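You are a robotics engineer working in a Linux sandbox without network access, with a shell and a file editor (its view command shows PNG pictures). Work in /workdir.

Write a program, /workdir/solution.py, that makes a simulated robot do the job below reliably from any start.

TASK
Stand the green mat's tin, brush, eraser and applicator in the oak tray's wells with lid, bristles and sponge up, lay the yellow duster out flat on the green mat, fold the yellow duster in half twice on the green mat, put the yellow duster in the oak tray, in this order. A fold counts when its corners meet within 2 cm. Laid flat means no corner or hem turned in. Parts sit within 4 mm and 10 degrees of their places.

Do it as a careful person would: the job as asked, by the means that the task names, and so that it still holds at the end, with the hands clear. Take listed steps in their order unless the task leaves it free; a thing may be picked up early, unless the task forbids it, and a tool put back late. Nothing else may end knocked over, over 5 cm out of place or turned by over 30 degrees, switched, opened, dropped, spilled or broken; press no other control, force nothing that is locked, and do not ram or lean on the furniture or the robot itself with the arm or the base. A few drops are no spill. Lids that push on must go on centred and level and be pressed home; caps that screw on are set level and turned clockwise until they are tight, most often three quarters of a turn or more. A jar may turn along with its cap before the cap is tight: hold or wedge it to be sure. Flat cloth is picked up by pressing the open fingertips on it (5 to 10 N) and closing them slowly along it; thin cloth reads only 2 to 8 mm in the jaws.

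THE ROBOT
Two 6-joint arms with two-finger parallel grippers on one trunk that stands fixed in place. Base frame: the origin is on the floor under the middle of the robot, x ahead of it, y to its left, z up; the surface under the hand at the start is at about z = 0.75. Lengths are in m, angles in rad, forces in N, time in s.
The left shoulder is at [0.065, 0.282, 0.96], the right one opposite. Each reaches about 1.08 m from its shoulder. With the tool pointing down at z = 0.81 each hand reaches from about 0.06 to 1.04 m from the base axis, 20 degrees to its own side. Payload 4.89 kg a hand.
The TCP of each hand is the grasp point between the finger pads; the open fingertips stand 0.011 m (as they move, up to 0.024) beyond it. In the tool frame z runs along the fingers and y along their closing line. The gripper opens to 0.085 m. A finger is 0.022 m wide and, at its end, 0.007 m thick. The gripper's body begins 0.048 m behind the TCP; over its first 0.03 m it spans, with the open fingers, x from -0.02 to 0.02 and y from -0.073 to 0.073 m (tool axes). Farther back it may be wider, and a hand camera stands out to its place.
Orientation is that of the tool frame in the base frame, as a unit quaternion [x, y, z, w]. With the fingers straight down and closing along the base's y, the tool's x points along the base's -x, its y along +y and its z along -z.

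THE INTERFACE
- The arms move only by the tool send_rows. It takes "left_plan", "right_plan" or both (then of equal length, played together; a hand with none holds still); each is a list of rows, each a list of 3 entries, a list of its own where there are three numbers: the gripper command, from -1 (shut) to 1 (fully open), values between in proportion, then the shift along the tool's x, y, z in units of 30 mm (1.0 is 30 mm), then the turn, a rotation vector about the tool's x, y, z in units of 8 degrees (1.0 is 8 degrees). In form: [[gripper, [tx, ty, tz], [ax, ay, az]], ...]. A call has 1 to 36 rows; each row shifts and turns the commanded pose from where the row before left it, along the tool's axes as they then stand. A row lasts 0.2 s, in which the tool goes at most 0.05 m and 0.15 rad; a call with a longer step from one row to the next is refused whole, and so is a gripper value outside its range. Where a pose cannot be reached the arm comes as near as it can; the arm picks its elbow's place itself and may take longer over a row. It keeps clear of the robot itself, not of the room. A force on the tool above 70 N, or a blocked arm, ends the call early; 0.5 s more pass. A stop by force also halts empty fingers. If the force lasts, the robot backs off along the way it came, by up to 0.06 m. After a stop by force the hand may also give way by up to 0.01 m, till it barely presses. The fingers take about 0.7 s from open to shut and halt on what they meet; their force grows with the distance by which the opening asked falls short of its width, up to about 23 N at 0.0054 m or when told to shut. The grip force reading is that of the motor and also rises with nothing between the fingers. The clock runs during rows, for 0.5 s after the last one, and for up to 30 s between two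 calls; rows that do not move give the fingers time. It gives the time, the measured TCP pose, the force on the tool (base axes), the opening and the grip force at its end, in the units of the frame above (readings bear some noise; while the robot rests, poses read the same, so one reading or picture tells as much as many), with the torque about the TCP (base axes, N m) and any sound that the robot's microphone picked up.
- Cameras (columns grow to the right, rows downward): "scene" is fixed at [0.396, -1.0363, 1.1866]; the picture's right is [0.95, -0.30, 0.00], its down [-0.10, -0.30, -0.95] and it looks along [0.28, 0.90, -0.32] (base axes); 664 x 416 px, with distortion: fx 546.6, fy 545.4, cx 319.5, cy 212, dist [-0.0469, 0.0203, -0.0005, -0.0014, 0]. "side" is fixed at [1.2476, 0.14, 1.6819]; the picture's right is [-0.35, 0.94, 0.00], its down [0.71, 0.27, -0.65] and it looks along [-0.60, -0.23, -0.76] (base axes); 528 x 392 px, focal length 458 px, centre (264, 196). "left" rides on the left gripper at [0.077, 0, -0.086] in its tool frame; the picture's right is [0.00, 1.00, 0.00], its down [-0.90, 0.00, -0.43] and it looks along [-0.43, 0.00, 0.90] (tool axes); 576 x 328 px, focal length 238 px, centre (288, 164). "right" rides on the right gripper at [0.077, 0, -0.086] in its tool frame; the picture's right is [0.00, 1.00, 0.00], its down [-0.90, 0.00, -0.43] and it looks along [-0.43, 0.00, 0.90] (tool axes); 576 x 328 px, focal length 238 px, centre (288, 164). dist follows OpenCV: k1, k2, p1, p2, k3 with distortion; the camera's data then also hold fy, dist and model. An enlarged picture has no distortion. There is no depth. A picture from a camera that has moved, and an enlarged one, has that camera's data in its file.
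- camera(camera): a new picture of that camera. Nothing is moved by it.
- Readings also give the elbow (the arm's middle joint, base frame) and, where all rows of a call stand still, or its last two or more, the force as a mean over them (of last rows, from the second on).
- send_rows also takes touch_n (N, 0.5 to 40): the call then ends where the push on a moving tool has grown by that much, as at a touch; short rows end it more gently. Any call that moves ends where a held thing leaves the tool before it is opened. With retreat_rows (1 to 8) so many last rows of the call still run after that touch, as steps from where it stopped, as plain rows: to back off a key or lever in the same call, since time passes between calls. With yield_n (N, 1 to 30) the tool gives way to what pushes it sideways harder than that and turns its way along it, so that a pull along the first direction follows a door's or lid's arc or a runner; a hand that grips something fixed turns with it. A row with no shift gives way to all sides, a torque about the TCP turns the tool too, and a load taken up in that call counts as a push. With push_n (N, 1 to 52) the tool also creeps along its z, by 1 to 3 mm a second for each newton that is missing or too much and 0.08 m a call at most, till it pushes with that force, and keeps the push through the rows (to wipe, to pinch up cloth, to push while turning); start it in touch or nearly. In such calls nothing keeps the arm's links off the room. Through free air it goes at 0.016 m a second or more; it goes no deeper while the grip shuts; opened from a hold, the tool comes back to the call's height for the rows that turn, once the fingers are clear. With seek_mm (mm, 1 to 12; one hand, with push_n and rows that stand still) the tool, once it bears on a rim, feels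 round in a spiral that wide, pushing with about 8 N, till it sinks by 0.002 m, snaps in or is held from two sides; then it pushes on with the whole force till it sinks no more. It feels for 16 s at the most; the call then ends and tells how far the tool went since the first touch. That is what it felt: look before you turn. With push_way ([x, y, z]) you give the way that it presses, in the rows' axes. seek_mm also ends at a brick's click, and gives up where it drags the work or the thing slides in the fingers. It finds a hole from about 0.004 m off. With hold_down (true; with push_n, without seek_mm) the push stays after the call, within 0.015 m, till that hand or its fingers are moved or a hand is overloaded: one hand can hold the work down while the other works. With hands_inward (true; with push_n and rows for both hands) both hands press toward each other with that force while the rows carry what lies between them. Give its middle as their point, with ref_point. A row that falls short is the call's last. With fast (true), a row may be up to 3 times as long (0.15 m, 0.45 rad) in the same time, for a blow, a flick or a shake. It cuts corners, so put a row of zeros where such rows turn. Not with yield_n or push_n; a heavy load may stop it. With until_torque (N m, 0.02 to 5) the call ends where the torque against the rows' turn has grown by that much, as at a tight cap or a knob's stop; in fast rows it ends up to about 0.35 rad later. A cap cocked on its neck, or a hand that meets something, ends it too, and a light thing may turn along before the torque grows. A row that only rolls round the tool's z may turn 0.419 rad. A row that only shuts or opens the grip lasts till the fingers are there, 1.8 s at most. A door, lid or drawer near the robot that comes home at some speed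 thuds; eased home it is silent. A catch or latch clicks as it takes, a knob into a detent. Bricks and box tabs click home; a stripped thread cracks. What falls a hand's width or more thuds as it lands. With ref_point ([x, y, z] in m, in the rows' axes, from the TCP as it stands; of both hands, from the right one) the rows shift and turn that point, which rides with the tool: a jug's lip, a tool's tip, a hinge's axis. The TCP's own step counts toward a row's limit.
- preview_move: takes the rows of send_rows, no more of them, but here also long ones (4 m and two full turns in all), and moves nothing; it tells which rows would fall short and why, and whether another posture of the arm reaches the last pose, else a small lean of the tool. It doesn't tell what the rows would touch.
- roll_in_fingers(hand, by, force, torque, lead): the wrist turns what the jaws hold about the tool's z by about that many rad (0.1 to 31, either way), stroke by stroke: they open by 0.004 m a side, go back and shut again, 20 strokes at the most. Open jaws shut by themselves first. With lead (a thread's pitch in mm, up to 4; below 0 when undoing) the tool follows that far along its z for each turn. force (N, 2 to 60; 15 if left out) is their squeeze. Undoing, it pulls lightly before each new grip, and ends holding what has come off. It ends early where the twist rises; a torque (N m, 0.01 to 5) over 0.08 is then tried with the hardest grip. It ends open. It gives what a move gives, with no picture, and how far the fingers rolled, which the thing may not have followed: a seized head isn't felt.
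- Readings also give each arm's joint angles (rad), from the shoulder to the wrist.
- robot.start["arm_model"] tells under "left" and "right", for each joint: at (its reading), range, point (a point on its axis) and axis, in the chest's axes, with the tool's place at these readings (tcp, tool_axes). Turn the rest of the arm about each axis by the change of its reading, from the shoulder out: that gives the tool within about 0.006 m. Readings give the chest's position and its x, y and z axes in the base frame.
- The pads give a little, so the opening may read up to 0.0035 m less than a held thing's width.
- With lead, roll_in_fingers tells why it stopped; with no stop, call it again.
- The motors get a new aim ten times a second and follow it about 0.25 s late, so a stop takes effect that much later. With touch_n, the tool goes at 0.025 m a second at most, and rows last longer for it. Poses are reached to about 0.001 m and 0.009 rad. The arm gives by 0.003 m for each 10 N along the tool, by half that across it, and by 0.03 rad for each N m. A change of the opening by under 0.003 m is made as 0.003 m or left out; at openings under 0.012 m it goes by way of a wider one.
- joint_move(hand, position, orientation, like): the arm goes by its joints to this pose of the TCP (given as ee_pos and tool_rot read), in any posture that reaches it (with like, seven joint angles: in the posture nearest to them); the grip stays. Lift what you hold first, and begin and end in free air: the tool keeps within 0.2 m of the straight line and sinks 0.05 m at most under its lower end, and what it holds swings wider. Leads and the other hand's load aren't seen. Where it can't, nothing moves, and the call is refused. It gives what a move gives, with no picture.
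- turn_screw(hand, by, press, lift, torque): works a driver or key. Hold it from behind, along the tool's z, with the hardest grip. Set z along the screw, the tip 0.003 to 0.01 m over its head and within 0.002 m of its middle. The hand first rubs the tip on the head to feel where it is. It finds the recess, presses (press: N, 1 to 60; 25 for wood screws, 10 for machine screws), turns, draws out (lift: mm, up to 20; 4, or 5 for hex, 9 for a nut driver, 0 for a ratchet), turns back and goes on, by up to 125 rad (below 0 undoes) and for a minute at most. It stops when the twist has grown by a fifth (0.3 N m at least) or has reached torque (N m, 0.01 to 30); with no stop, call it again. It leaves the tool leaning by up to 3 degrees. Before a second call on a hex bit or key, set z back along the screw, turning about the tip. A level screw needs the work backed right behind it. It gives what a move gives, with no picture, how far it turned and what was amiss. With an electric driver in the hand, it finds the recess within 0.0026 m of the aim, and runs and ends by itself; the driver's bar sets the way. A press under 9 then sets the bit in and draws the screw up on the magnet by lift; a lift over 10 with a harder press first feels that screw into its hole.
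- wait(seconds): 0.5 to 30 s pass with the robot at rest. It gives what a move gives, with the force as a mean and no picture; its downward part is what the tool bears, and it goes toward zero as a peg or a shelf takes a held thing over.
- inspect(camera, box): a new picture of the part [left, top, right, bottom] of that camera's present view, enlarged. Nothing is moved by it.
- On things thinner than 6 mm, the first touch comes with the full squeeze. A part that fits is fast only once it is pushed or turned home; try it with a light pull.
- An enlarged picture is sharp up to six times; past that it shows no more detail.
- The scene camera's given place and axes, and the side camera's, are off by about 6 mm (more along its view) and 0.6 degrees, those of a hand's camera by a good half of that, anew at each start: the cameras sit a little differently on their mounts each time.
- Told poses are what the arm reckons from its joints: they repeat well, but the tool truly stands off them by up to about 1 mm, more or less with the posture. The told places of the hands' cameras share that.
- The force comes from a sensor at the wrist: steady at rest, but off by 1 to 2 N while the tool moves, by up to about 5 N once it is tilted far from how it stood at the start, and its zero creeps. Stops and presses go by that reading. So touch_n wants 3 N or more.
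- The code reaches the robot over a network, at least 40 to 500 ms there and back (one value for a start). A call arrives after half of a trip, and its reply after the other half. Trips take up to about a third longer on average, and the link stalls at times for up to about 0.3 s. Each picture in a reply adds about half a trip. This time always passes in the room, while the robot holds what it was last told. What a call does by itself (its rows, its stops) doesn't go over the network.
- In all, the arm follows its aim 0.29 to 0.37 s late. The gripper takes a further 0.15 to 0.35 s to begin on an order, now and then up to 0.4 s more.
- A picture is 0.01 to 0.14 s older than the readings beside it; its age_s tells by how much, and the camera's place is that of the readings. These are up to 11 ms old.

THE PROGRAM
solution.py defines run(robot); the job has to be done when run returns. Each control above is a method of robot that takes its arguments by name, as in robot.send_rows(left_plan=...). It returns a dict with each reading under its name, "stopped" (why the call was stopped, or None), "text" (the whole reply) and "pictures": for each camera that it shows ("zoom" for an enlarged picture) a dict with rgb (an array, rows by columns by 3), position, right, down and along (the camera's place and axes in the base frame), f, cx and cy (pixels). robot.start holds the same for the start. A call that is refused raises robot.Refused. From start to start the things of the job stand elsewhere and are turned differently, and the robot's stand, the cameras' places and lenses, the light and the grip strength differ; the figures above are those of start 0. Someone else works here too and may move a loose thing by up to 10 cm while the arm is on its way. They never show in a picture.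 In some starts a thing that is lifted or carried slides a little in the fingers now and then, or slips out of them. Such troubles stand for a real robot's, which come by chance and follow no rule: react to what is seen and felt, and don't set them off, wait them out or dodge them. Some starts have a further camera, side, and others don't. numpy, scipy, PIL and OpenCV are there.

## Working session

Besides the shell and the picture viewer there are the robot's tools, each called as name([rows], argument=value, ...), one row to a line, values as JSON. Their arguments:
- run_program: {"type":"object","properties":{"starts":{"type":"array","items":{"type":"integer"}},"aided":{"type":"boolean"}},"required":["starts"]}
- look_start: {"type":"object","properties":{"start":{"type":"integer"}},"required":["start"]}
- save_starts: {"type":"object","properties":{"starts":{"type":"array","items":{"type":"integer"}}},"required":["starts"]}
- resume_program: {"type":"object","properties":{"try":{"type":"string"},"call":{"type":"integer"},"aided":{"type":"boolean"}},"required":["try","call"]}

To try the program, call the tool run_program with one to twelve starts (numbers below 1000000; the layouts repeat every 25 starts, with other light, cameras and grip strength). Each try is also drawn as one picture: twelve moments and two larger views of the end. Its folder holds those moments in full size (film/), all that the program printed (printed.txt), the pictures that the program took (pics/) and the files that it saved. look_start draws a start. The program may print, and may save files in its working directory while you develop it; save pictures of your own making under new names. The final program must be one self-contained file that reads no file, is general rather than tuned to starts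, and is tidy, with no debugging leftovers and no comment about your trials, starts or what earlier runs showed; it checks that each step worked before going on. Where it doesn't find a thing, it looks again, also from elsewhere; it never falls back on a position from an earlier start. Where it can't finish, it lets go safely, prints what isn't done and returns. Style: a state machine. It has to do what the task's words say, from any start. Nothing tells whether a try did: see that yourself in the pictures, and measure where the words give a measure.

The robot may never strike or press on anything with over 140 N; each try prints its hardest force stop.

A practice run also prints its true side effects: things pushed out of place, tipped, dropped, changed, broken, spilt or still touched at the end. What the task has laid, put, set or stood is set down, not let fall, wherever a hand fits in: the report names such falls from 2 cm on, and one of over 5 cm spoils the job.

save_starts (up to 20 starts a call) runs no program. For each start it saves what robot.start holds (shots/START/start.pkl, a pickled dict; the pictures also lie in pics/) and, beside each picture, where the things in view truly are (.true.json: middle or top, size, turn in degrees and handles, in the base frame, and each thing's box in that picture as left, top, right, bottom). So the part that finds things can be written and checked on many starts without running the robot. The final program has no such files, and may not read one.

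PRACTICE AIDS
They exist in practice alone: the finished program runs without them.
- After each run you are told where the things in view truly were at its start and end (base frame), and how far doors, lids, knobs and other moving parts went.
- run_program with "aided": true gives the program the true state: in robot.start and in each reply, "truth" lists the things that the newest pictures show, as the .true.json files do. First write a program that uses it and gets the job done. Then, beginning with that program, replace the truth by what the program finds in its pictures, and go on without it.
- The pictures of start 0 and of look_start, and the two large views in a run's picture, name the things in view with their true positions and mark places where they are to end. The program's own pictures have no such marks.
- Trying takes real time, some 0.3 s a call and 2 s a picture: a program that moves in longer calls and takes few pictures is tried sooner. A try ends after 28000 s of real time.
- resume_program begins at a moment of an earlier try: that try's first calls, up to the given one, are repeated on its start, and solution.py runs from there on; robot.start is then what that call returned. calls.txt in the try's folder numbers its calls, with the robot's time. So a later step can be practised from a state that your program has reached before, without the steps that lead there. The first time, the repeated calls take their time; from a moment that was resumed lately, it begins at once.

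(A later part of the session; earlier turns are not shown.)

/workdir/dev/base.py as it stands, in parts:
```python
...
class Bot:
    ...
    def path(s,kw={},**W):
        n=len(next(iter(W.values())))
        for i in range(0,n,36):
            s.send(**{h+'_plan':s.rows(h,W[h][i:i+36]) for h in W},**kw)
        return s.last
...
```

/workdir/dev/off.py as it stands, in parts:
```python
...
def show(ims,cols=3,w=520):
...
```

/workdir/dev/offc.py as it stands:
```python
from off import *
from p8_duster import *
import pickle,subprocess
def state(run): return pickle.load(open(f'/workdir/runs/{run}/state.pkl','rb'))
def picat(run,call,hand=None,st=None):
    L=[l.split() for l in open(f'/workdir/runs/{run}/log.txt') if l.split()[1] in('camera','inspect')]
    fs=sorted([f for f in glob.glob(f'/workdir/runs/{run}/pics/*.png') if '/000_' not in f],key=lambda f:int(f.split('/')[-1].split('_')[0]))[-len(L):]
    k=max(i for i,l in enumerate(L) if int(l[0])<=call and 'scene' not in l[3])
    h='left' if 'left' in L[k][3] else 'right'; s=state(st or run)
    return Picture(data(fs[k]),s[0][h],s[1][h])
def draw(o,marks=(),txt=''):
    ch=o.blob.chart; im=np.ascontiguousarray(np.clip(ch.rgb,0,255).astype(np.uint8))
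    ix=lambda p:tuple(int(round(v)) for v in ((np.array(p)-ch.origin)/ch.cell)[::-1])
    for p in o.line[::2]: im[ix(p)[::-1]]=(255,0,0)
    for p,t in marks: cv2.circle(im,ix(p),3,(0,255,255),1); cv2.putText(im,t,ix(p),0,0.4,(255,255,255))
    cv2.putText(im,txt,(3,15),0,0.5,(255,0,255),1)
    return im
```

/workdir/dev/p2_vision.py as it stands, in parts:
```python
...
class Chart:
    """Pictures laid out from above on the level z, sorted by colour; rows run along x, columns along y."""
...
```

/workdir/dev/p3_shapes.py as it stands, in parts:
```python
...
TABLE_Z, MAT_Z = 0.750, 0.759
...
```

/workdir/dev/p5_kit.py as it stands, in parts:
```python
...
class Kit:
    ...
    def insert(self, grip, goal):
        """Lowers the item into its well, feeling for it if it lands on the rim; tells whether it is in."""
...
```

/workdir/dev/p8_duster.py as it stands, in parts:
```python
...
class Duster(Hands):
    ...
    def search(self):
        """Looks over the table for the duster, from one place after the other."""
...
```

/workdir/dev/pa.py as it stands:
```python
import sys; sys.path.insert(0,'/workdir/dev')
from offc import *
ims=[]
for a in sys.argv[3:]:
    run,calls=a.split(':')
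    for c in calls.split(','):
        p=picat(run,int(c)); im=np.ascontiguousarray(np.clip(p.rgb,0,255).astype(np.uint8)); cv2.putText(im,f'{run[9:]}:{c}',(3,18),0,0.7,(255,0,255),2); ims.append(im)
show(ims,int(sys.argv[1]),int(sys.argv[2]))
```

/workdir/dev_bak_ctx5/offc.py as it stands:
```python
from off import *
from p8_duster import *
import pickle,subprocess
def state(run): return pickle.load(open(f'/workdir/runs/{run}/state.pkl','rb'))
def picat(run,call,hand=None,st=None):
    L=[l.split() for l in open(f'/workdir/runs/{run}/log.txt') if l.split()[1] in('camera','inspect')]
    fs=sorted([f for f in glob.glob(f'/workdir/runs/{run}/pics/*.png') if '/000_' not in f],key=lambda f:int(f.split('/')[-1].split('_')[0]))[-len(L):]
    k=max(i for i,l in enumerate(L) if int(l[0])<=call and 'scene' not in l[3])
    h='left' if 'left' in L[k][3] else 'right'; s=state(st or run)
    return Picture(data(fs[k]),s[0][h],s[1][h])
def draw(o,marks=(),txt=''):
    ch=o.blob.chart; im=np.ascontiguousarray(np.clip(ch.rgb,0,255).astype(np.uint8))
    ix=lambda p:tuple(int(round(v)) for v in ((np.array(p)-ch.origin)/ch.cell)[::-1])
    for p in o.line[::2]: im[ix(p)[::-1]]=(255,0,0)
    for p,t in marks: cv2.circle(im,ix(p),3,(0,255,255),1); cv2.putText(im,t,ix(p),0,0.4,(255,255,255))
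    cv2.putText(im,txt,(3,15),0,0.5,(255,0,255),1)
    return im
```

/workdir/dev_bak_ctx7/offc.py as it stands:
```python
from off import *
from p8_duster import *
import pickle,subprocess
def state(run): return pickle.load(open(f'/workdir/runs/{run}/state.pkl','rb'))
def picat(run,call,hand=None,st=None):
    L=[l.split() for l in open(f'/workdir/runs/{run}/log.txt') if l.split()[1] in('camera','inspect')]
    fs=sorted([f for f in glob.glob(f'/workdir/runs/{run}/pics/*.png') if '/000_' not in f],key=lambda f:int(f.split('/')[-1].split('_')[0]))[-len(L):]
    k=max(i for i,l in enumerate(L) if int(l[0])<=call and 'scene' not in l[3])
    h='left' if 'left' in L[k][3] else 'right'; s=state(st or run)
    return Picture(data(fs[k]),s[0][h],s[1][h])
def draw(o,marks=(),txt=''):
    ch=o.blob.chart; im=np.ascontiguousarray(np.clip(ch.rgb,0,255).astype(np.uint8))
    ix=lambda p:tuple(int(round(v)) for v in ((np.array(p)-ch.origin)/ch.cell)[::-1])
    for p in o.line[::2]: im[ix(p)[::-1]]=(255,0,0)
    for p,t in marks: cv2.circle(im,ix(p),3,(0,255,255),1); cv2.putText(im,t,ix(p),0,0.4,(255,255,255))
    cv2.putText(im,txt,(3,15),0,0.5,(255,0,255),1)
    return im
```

View /tmp/m.png

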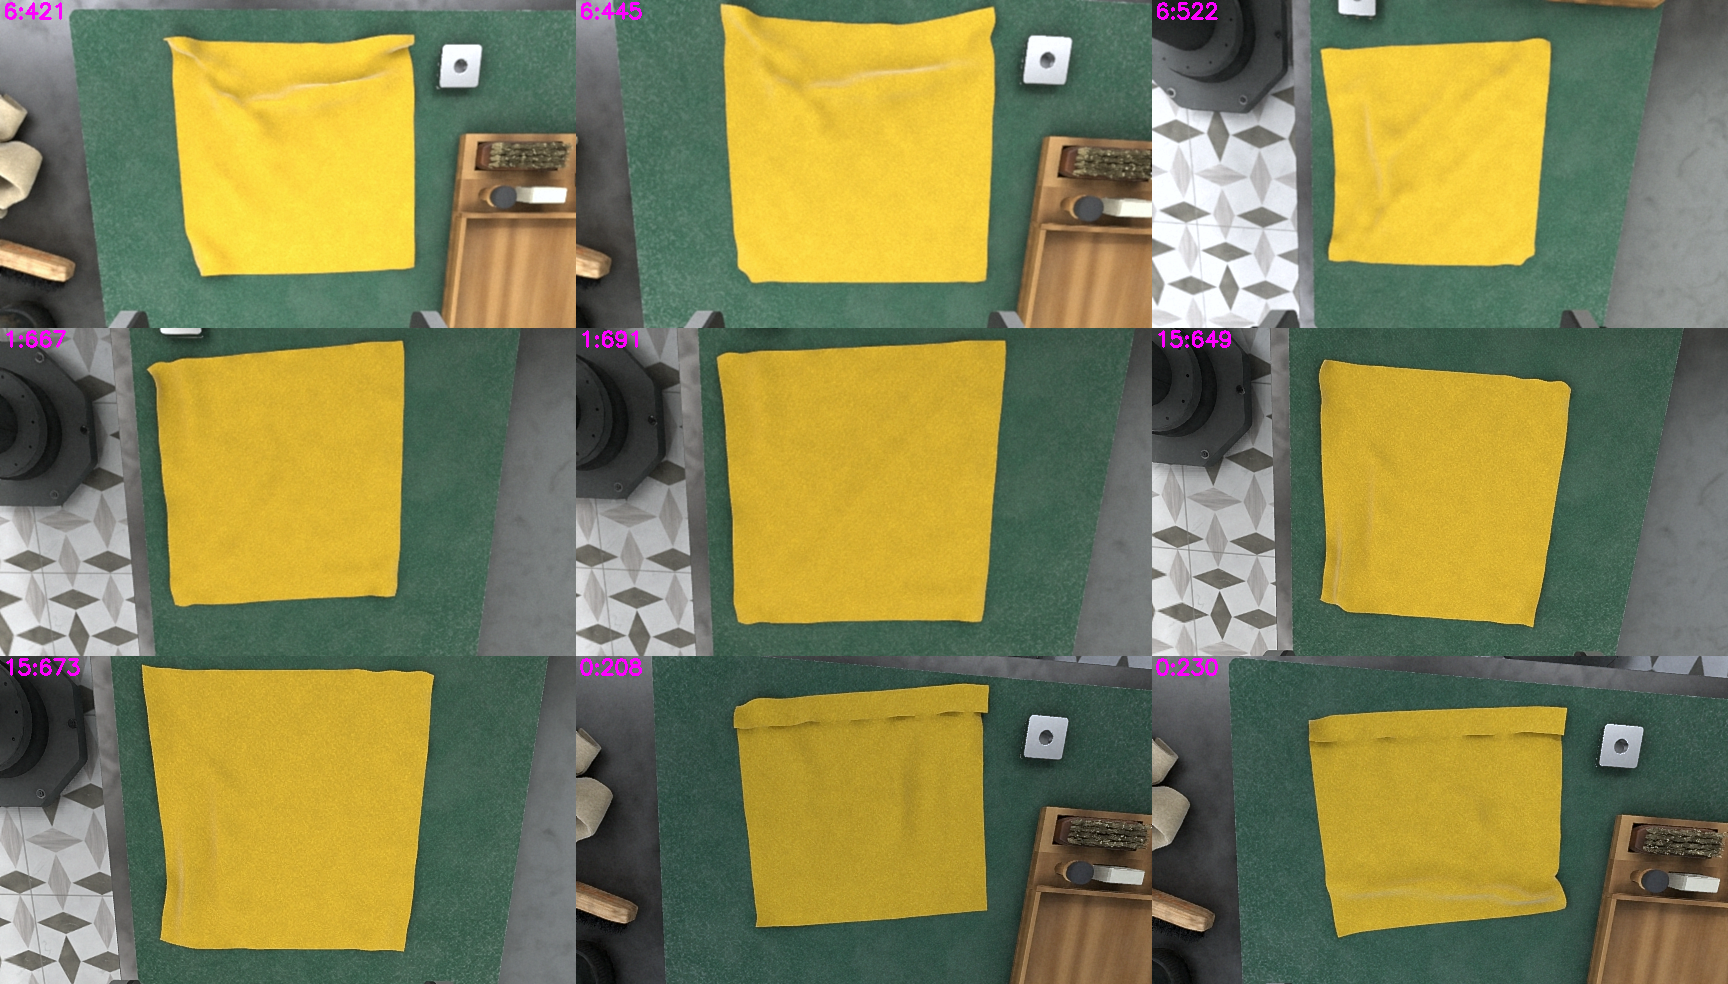

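```bash
cd /workdir; nproc; for r in 038_start20 038_start6 051_start20 070_start20 070_start6; do echo $r; grep "push_n': 7" runs/$r/log.txt | grep right_plan | head -3 | cut -c1-110; done; python3 - <<'EOF'
import re,collections
for r in ['070_start20','070_start6']:
    T=collections.Counter(); N=collections.Counter()
    for l in open(f'/workdir/runs/{r}/log.txt'):
        k=l.split()[1]+('_push' if 'push_n' in l else '')+('_scene' if "'scene'" in l else '')+('_kit' if int(l.split()[0])<125 else '')
        T[k]+=float(re.search(r'real=([\d.]+)',l).group(1)); N[k]+=1
    print(r,{k:(N[k],round(v)) for k,v in T.items()})
EOF
ls -la --time-style=full-iso runs/06[0-9]*/notes.txt | cut -c30-
```

```text
2
038_start20
81 send_rows {'left_plan': 6, 'right_plan': 6, 'push_n': 7} real=41.0 stopped=None time=166.1 left_ee_pos=[0.6
105 send_rows {'left_plan': 6, 'right_plan': 6, 'push_n': 7} real=35.4 stopped=None time=217.0 left_ee_pos=[0.
119 send_rows {'left_plan': 6, 'right_plan': 6, 'push_n': 7} real=41.0 stopped=None time=256.6 left_ee_pos=[0.
038_start6
81 send_rows {'left_plan': 6, 'right_plan': 6, 'push_n': 7} real=15.9 stopped=None time=183.7 left_ee_pos=[0.5
99 send_rows {'left_plan': 6, 'right_plan': 6, 'push_n': 7} real=32.5 stopped=None time=231.0 left_ee_pos=[0.6
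122 send_rows {'left_plan': 6, 'right_plan': 6, 'push_n': 7} real=51.7 stopped=None time=287.8 left_ee_pos=[0.
051_start20
070_start20
184 send_rows {'right_plan': 6, 'push_n': 7} real=26.3 stopped=None time=337.7 left_ee_pos=[0.4203, 0.4201, 1.
228 send_rows {'left_plan': 6, 'right_plan': 6, 'push_n': 7} real=39.1 stopped=None time=436.5 left_ee_pos=[0.
239 send_rows {'left_plan': 6, 'right_plan': 6, 'push_n': 7} real=39.9 stopped=None time=463.0 left_ee_pos=[0.
070_start6
183 send_rows {'left_plan': 6, 'right_plan': 6, 'push_n': 7} real=38.9 stopped=None time=397.4 left_ee_pos=[0.
197 send_rows {'left_plan': 6, 'right_plan': 6, 'push_n': 7} real=29.2 stopped=None time=442.5 left_ee_pos=[0.
208 send_rows {'left_plan': 6, 'right_plan': 6, 'push_n': 7} real=28.7 stopped=None time=472.0 left_ee_pos=[0.
070_start20 {'send_rows_kit': (89, 181), 'camera_kit': (10, 8), 'inspect_kit': (25, 19), 'send_rows': (85, 476), 'camera': (13, 14), 'inspect': (7, 5), 'camera_scene': (12, 17), 'send_rows_push': (4, 114)}
070_start6 {'send_rows_kit': (92, 204), 'camera_kit': (11, 11), 'inspect_kit': (21, 22), 'send_rows': (442, 2561), 'inspect': (43, 38), 'camera': (45, 76), 'camera_scene': (74, 145), 'send_rows_push': (37, 786), 'wait': (3, 16)}
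 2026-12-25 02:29:25.033045399 +0000 runs/060_start20/notes.txt
 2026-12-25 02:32:13.957051573 +0000 runs/061_start20/notes.txt
 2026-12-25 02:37:09.957062391 +0000 runs/062_start20/notes.txt
 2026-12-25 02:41:49.137072595 +0000 runs/063_start20/notes.txt
 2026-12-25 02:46:25.861082709 +0000 runs/064_start20/notes.txt
 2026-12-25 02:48:50.473087995 +0000 runs/065_start20/notes.txt
 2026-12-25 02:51:10.185093101 +0000 runs/066_start20/notes.txt
 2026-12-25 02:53:53.773099080 +0000 runs/067_start20/notes.txt
 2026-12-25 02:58:16.525108683 +0000 runs/068_start20/notes.txt
 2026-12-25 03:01:47.021116377 +0000 runs/069_start20/notes.txt
```

```bash
cd /workdir/dev; cat > /tmp/t4.py <<'EOF'
import sys; sys.path.insert(0,'/workdir/dev')
import builtins,re
builtins.note=lambda *a:None; builtins.truth=lambda *a:None
from offc import *
ims=[]
for s in (0,1,4,6,15,20):
    run=f'070_start{s}'; N=open(f'/workdir/runs/{run}/notes.txt').readlines(); st=state(run)
    for k,l in enumerate(N):
        if 'TRUTH stretched' in l:
            j=next((i for i in range(k,len(N)) if 'TRUTH box' in N[i]),None)
            if j is None: continue
            call=int(N[j].split()[0]); C=np.array([float(x) for x in re.findall(r'-?\d+',N[j].split('box')[1].split('open')[0])]).reshape(4,3)/1000
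            p=picat(run,call); c=np.array(st[3][0])+(-.08,-.12)
            ch=Chart([p],c,np.array([.25,.27]),MAT_Z+.002,.0014)
            im=np.ascontiguousarray(np.clip(ch.rgb*ch.seen[...,None],0,255).astype(np.uint8))
            for i,q in enumerate(C):
                u=tuple(int(v) for v in ((q[:2]-ch.origin)/ch.cell)[::-1]); cv2.circle(im,u,3,(255,0,0),1); cv2.putText(im,str(i),(u[0]+4,u[1]),0,.5,(255,255,255))
            nxt=next(N[i] for i in range(j+1,len(N)) if 'pinched' in N[i] or 'STATE' in N[i])
            cv2.putText(im,f'{s}:{call} '+nxt.split(' ',2)[2].strip().replace('pinched','')[:44],(2,14),0,.42,(255,0,255))
            ims.append(im)
print(len(ims)); show(ims[:25],5,380)
EOF
python3 /tmp/t4.py
```

```text
26
```

View /tmp/m.png

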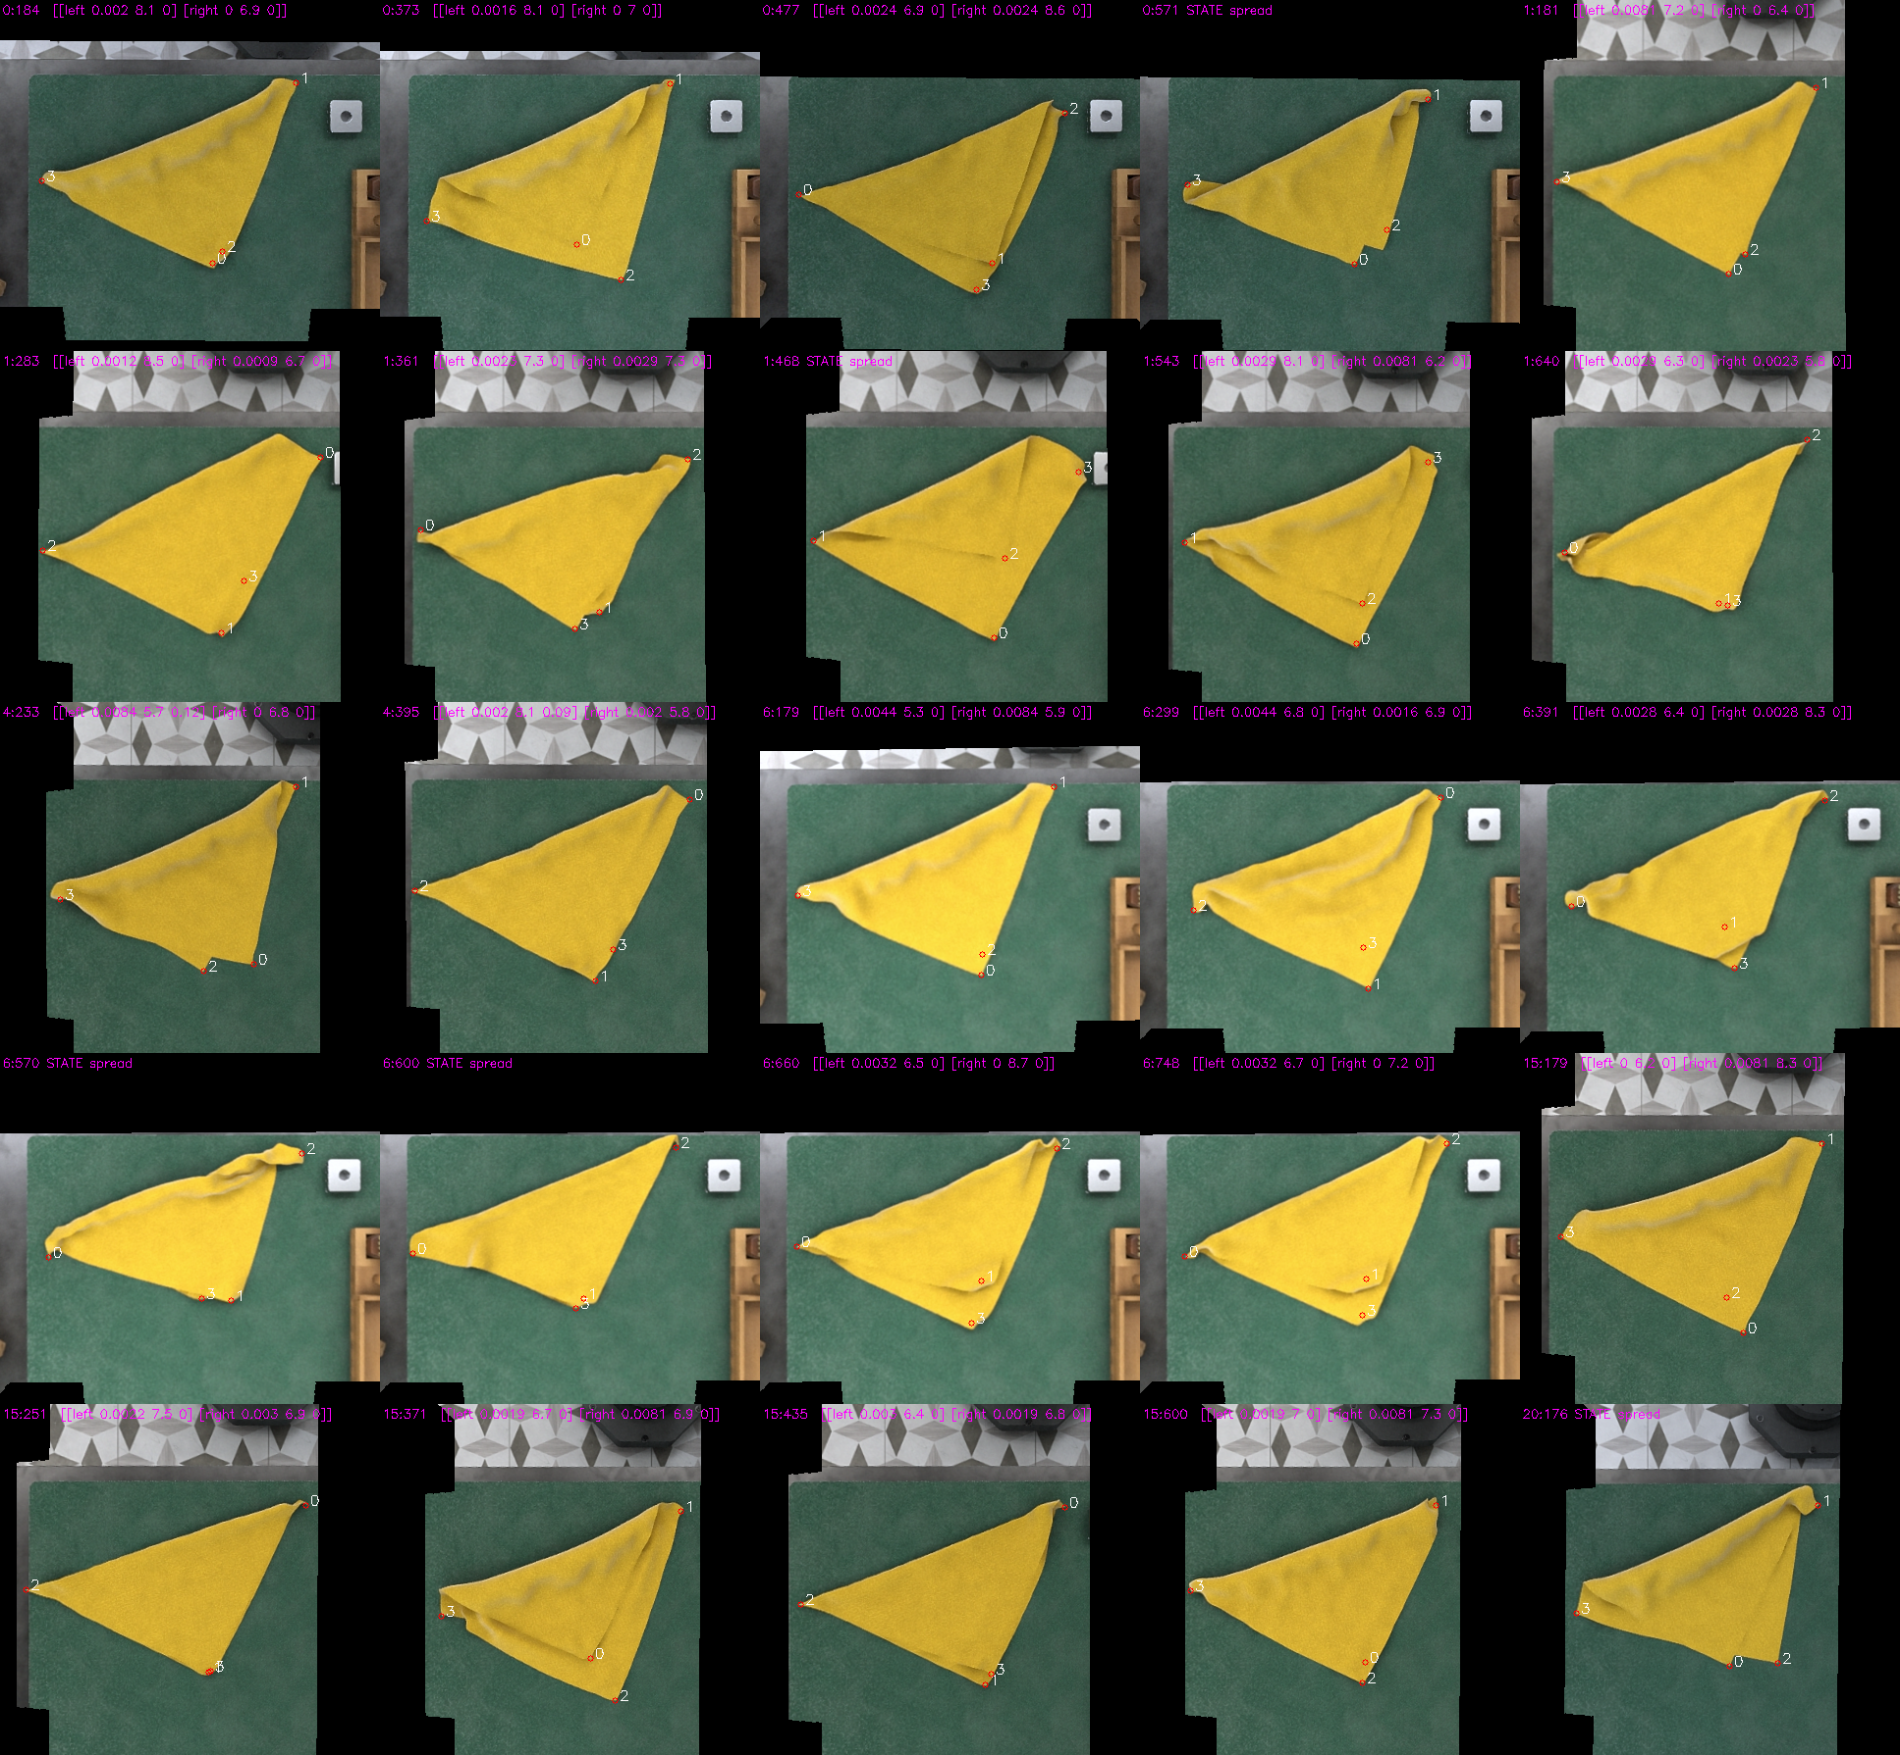

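```bash
cd /workdir; grep -B14 'was missed' runs/070_start4/notes.txt | head -16 | cut -c1-200; grep -B14 'was missed' runs/070_start15/notes.txt | cut -c1-200; grep -B3 -A2 'blocked' runs/070_start6/notes.txt | cut -c1-220; sed -n 399,401p runs/070_start6/log.txt | cut -c1-420
```

```text
303 t=590    TRUTH heap [[734 -580 764] [553 -371 743] [793 -215 760] [917 -472 760]] open 0.85 top 0.786 d01 12 23 30 02 13 [277 287 285 213 370 378]
307 t=599 pinched [[right 0.002 6.6 0]]
311 t=613 tip [0.7383 -0.2269 0.9217] [0.5972 -0.0825 0.9552]
313 t=616 tip [0.7942 -0.2802 0.9207] [0.7179 -0.0277 0.9371]
315 t=618 tip [0.7932 -0.2794 0.9189] [0.7855 -0.201 0.9361]
316 t=618    TRUTH hanging [[792 -269 914] [743 -268 1040] [760 -272 1295] [730 -255 1027]] open 0.11 top 1.295 d01 12 23 30 02 13 [135 256 270 130 382 23]
321 t=626 tip [0.7427 -0.2213 0.9204] [0.5984 -0.0826 0.955]
323 t=628 tip [0.7939 -0.2681 0.9201] [0.7225 -0.0223 0.9356]
325 t=630 tip [0.7836 -0.2563 0.918] [0.7852 -0.1887 0.9351]
326 t=630    TRUTH hanging [[784 -277 914] [737 -265 1040] [761 -272 1295] [726 -251 1027]] open 0.1 top 1.295 d01 12 23 30 02 13 [135 256 271 130 382 22]
331 t=638 tip [0.7404 -0.2242 0.9211] [0.5976 -0.0829 0.9552]
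333 t=640 tip [0.7862 -0.2672 0.9204] [0.7195 -0.0252 0.9358]
335 t=642 tip [0.7822 -0.263 0.9183] [0.7776 -0.1879 0.9354]
336 t=642    TRUTH hanging [[783 -277 914] [737 -265 1040] [760 -272 1295] [725 -251 1026]] open 0.11 top 1.295 d01 12 23 30 02 13 [135 256 272 129 382 23]
339 t=647 SETBACK the duster's lowest corner was missed
--
470 t=1131    TRUTH heap [[809 -171 761] [672 -152 761] [836 -219 760] [877 -288 767]] open 0.36 top 0.818 d01 12 23 30 02 13 [138 177 81 135 55 246]
474 t=1147 pinched [[left 0.003 6.8 0]]
477 t=1157 tip [0.7306 -0.1187 0.9192] [0.5502 -0.2092 0.9559]
479 t=1161 tip [0.7005 -0.1318 0.921] [0.646 -0.2999 0.9351]
481 t=1163 tip [0.699 -0.1322 0.92] [0.6671 -0.2041 0.9364]
482 t=1163    TRUTH hanging [[820 -108 1073] [766 -90 1283] [750 -82 1016] [703 -131 915]] open 0.15 top 1.297 d01 12 23 30 02 13 [218 268 122 198 94 376]
487 t=1174 tip [0.7296 -0.116 0.9179] [0.5507 -0.2092 0.9556]
489 t=1177 tip [0.7056 -0.1268 0.9198] [0.6448 -0.297 0.933]
491 t=1180 tip [0.7043 -0.1272 0.9196] [0.6713 -0.1993 0.9356]
492 t=1180    TRUTH hanging [[820 -105 1072] [766 -91 1283] [749 -82 1017] [703 -133 915]] open 0.16 top 1.297 d01 12 23 30 02 13 [218 267 123 198 93 376]
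497 t=1190 tip [0.7286 -0.1126 0.9187] [0.5503 -0.2087 0.9557]
499 t=1194 tip [0.7094 -0.1215 0.92] [0.6437 -0.2936 0.9341]
501 t=1196 tip [0.7071 -0.1223 0.9192] [0.676 -0.1937 0.936]
502 t=1196    TRUTH hanging [[820 -104 1072] [766 -90 1283] [748 -82 1016] [704 -133 915]] open 0.15 top 1.297 d01 12 23 30 02 13 [218 268 121 197 94 376]
505 t=1204 SETBACK the duster's lowest corner was missed
--
528 t=1264    TRUTH heap [[797 -171 760] [676 -161 760] [841 -208 772] [870 -283 764]] open 0.37 top 0.818 d01 12 23 30 02 13 [121 172 81 134 59 229]
532 t=1281 pinched [[left 0.0022 6.8 0]]
535 t=1292 tip [0.7225 -0.09392 0.9106] [0.5487 -0.2085 0.9548]
537 t=1295 tip [0.7005 -0.1066 0.9163] [0.6364 -0.2734 0.9249]
539 t=1298 tip [0.699 -0.1073 0.9166] [0.6647 -0.1774 0.9309]
540 t=1298    TRUTH hanging [[813 -139 1047] [768 -91 1282] [759 -86 1012] [703 -107 907]] open 0.15 top 1.294 d01 12 23 30 02 13 [244 270 121 181 83 381]
545 t=1308 tip [0.7216 -0.09148 0.9106] [0.5481 -0.2084 0.9547]
547 t=1311 tip [0.7009 -0.1035 0.9155] [0.6346 -0.2715 0.9245]
549 t=1314 tip [0.7021 -0.103 0.9153] [0.6657 -0.1741 0.93]
550 t=1314    TRUTH hanging [[813 -139 1047] [768 -91 1282] [757 -86 1013] [703 -106 907]] open 0.15 top 1.294 d01 12 23 30 02 13 [244 269 121 181 84 381]
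555 t=1324 tip [0.7219 -0.09198 0.9099] [0.5489 -0.2078 0.955]
557 t=1328 tip [0.7024 -0.1032 0.9144] [0.6353 -0.2722 0.924]
559 t=1330 tip [0.7008 -0.104 0.9148] [0.6667 -0.1742 0.9282]
560 t=1330    TRUTH hanging [[811 -142 1047] [768 -91 1281] [759 -86 1012] [703 -105 907]] open 0.15 top 1.294 d01 12 23 30 02 13 [243 269 121 181 84 380]
563 t=1338 SETBACK the duster's lowest corner was missed
391 t=911 lay False [-0.112 -0.125] 15
395 t=929 pinched [[left 0.0028 6.4 0] [right 0.0028 8.3 0]]
398 t=937    TRUTH hang [[861 -471 817] [843 -408 1024] [783 -173 1031] [760 -204 797]] open 0.15 top 1.07 d01 12 23 30 02 13 [217 243 237 286 375 316]
401 t=948 SETBACK a hand was stopped: stopped in row 1 (left hand): the arm was blocked (arm near the other arm); the commanded pose is now the measured one
402 t=948    TRUTH setback [[782 -498 760] [541 -471 761] [489 -286 692] [710 -220 760]] open 0.84 top 0.779 d01 12 23 30 02 13 [243 204 240 287 368 303]
404 t=952 STATE lay_out
399 send_rows {'left_plan': 30, 'right_plan': 30} real=26.9 stopped=None time=945.2 left_ee_pos=[0.4672, -0.2732, 0.79] left_wrist_force=[0.3, 1.4, -1.0] left_finger_gap=0.002 left_finger_force=5.0 right_ee_pos=[0.5324, -0.521, 0.7905] right_wrist_force=[-0.3, 0.3, -0.5] right_finger_gap=0.002 right_finger_force=4.0
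400 send_rows {'left_plan': 1, 'right_plan': 1} real=5.7 stopped=None time=946.9 left_ee_pos=[0.4671, -0.2733, 0.7898] left_wrist_force=[0.1, 1.5, -0.9] left_mean force=[0.1, 1.56, -1.0] left_finger_gap=0.0204 left_finger_force=0.1 right_ee_pos=[0.5321, -0.5209, 0.7897] right_wrist_force=[-0.3, 0.8, -0.4] right_mean force=[-0.17, 0.7, -0.54] right_finger_gap=0.02 right_finger_force=0.0
401 send_rows {'left_plan': 6, 'right_plan': 6} real=3.1 stopped=stopped in row 1 (left hand): the arm was blocked (arm near the other arm); the commanded pose is now the measured one time=948.0 left_ee_pos=[0.4671, -0.2733, 0.7899] left_wrist_force=[-0.2, 1.7, -0.8] left_finger_gap=0.02 left_finger_force=0.0 left hand out of reach, approached as far as the arm can=row 1 (row 1: the arm would meet the other arm; shor
```

```bash
cd /workdir; python3 - <<'EOF'
import re
for s in (0,1,4,6,15,20):
    N=open(f'/workdir/runs/070_start{s}/notes.txt').readlines(); L={int(l.split()[0]):l for l in open(f'/workdir/runs/070_start{s}/log.txt')}
    for k,l in enumerate(N):
        if 'TRUTH hanging' in l:
            c=int(l.split()[0]); a=L[c+1]; b=L[c+2]
            h='left' if 'left_plan' in b else 'right'
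            C=[[float(x) for x in t.split()] for t in re.findall(r'\[([-\d ]+)\]',l.split('open')[0])]
            low=min(C,key=lambda p:p[2]); p=eval(re.search(h+r'_ee_pos=(\[.*?\])',b).group(1))
            print(s,c,h,[round(p[i]*1000-low[i]) for i in range(3)],re.search(h+r'_finger_gap=([\d.]+)',b).group(1),re.search(h+r'_finger_force=([\d.]+)',b).group(1),'|',N[k+1].split(' ',2)[2][:22].strip(), 'SHORT' if 'out of reach' in a else '')
EOF
```

```text
0 167 right [3, 0, 18] 0.0016 3.1 | length 0.3578 
0 294 left [-3, 14, 16] 0.0 18.6 | tip [0.7133 -0.1569 0. 
0 304 left [-3, 8, 16] 0.0 17.1 | tip [0.7124 -0.1582 0. 
0 314 left [-1, 10, 16] 0.0 17.7 | SETBACK the duster's l 
0 341 right [8, -44, 42] 0.0016 22.8 | length 0.3281 
0 356 left [-3, 1, 16] 0.0016 22.9 | length 0.3418 
0 453 left [0, -5, 22] 0.0 18.7 | tip [0.7136 -0.157 0.9 
0 463 left [-8, 16, 22] 0.0016 23.2 | length 0.3626 
0 557 left [1, 5, 20] 0.0012 23.1 | length 0.3849 
0 587 right [5, -43, 43] 0.0016 22.5 | length 0.314 
0 602 left [-9, 5, 16] 0.0016 23.2 | length 0.3277 
0 617 right [0, 0, 25] 0.0016 7.0 | length 0.3294 
0 632 left [2, 20, 18] 0.0096 21.8 | length 0.3338 
1 164 right [9, 4, 20] 0.0017 5.3 | length 0.3443 
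1 266 left [-30, 17, 44] 0.0017 7.7 | length 0.3537 
1 344 right [2, 2, 20] 0.0012 33.2 | length 0.3894 
1 451 left [24, 64, 50] 0.0017 33.8 | length 0.3602 
1 511 right [-2, 9, 14] 0.002 3.1 | length 0.2843 
1 526 left [1, 16, 11] 0.0017 33.7 | length 0.3381 
1 623 left [2, -9, 20] 0.0017 1.4 | length 0.392 
4 204 right [-2, -3, 19] 0.0016 29.6 | length 0.3178 
4 219 left [1, -7, 17] 0.0012 29.2 | length 0.3353 
4 316 left [1, -10, 21] 0.0 22.4 | tip [0.7427 -0.2213 0. 
4 326 left [0, 21, 20] 0.0 24.0 | tip [0.7404 -0.2242 0. 
4 336 left [-2, 14, 20] 0.0 23.0 | SETBACK the duster's l 
4 363 left [-5, 3, 31] 0.0016 29.7 | length 0.2907 
4 378 right [7, 4, 18] 0.0016 29.7 | length 0.3516 
4 429 left [4, 2, 33] 0.0016 29.5 | length 0.3117 
4 444 right [-14, -7, 50] 0.002 5.2 | length 0.3072 
4 459 left [37, -19, 57] 0.002 3.0 | length 0.2527 
4 474 right [-61, 43, 37] 0.0 0.0 | tip [0.7276 -0.2965 1. 
4 484 right [-68, 42, 35] 0.0 23.4 | tip [0.7278 -0.2965 1. 
4 494 right [-69, 41, 34] 0.0 22.1 | SETBACK the duster's l 
6 162 right [9, 16, 25] 0.002 12.8 | length 0.3559 
6 255 left [-46, 20, 16] 0.0016 19.4 | length 0.3273 
6 270 right [-1, 2, 16] 0.0016 19.7 | length 0.2963 
6 285 left [-5, -2, 28] 0.0016 19.3 | length 0.341 
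6 332 left [-12, -8, 20] 0.002 20.0 | length 0.269 
6 347 right [-1, 2, 18] 0.0016 20.2 | length 0.3182 
6 362 left [-7, 8, 20] 0.0016 19.5 | length 0.3337 
6 377 right [-5, 1, 19] 0.0016 19.9 | length 0.3407 
6 556 right [2, 5, 22] 0.0024 4.1 | length 0.3519 
6 586 left [-4, 4, 16] 0.0016 19.6 | length 0.3821 
6 616 right [-8, 1, 19] 0.0016 20.2 | length 0.3197 
6 631 left [-7, -5, 22] 0.0016 19.7 | length 0.3256 
6 646 right [4, 6, 21] 0.0016 18.6 | length 0.3454 
6 734 left [-6, 0, 27] 0.0016 19.9 | length 0.3551 
15 162 right [-11, 0, 25] 0.0015 32.5 | length 0.3409 
15 234 right [0, 8, 20] 0.0019 4.3 | length 0.367 
15 332 right [-17, -33, 19] 0.0007 32.9 | tip [0.7181 -0.08197 1 
15 342 right [-15, -33, 19] 0.0011 33.1 | length 0.2946 
15 357 left [-12, 3, 20] 0.0015 8.5 | length 0.3481 
15 418 left [-8, -5, 23] 0.0015 32.4 | length 0.3675 
15 482 right [-4, -1, 22] 0.0 26.5 | tip [0.7296 -0.116 0.9 
15 492 right [1, 5, 21] 0.0 26.5 | tip [0.7286 -0.1126 0. 
15 502 right [4, 10, 20] 0.0 24.7 | SETBACK the duster's l 
15 540 right [-6, 1, 24] 0.0 24.3 | tip [0.7216 -0.09148 0 
15 550 right [-2, 4, 24] 0.0 26.6 | tip [0.7219 -0.09198 0 
15 560 right [-4, 3, 23] 0.0 25.2 | SETBACK the duster's l 
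15 586 right [-1, 3, 19] 0.0015 31.5 | length 0.3638 
20 162 right [-3, -8, 25] 0.0011 24.7 | length 0.344 
20 192 left [-33, -14, 2] 0.0011 24.9 | length 0.2732 
20 207 right [7, -29, 52] 0.0015 7.7 | length 0.3401 
```

```bash
cd /workdir/dev; python3 pa.py 4 470 070_start4:311,313,315,335 070_start15:477,479,481,539 070_start0:293,313,452,462 070_start6:161,284,555,585
```

```text
(no output)
```

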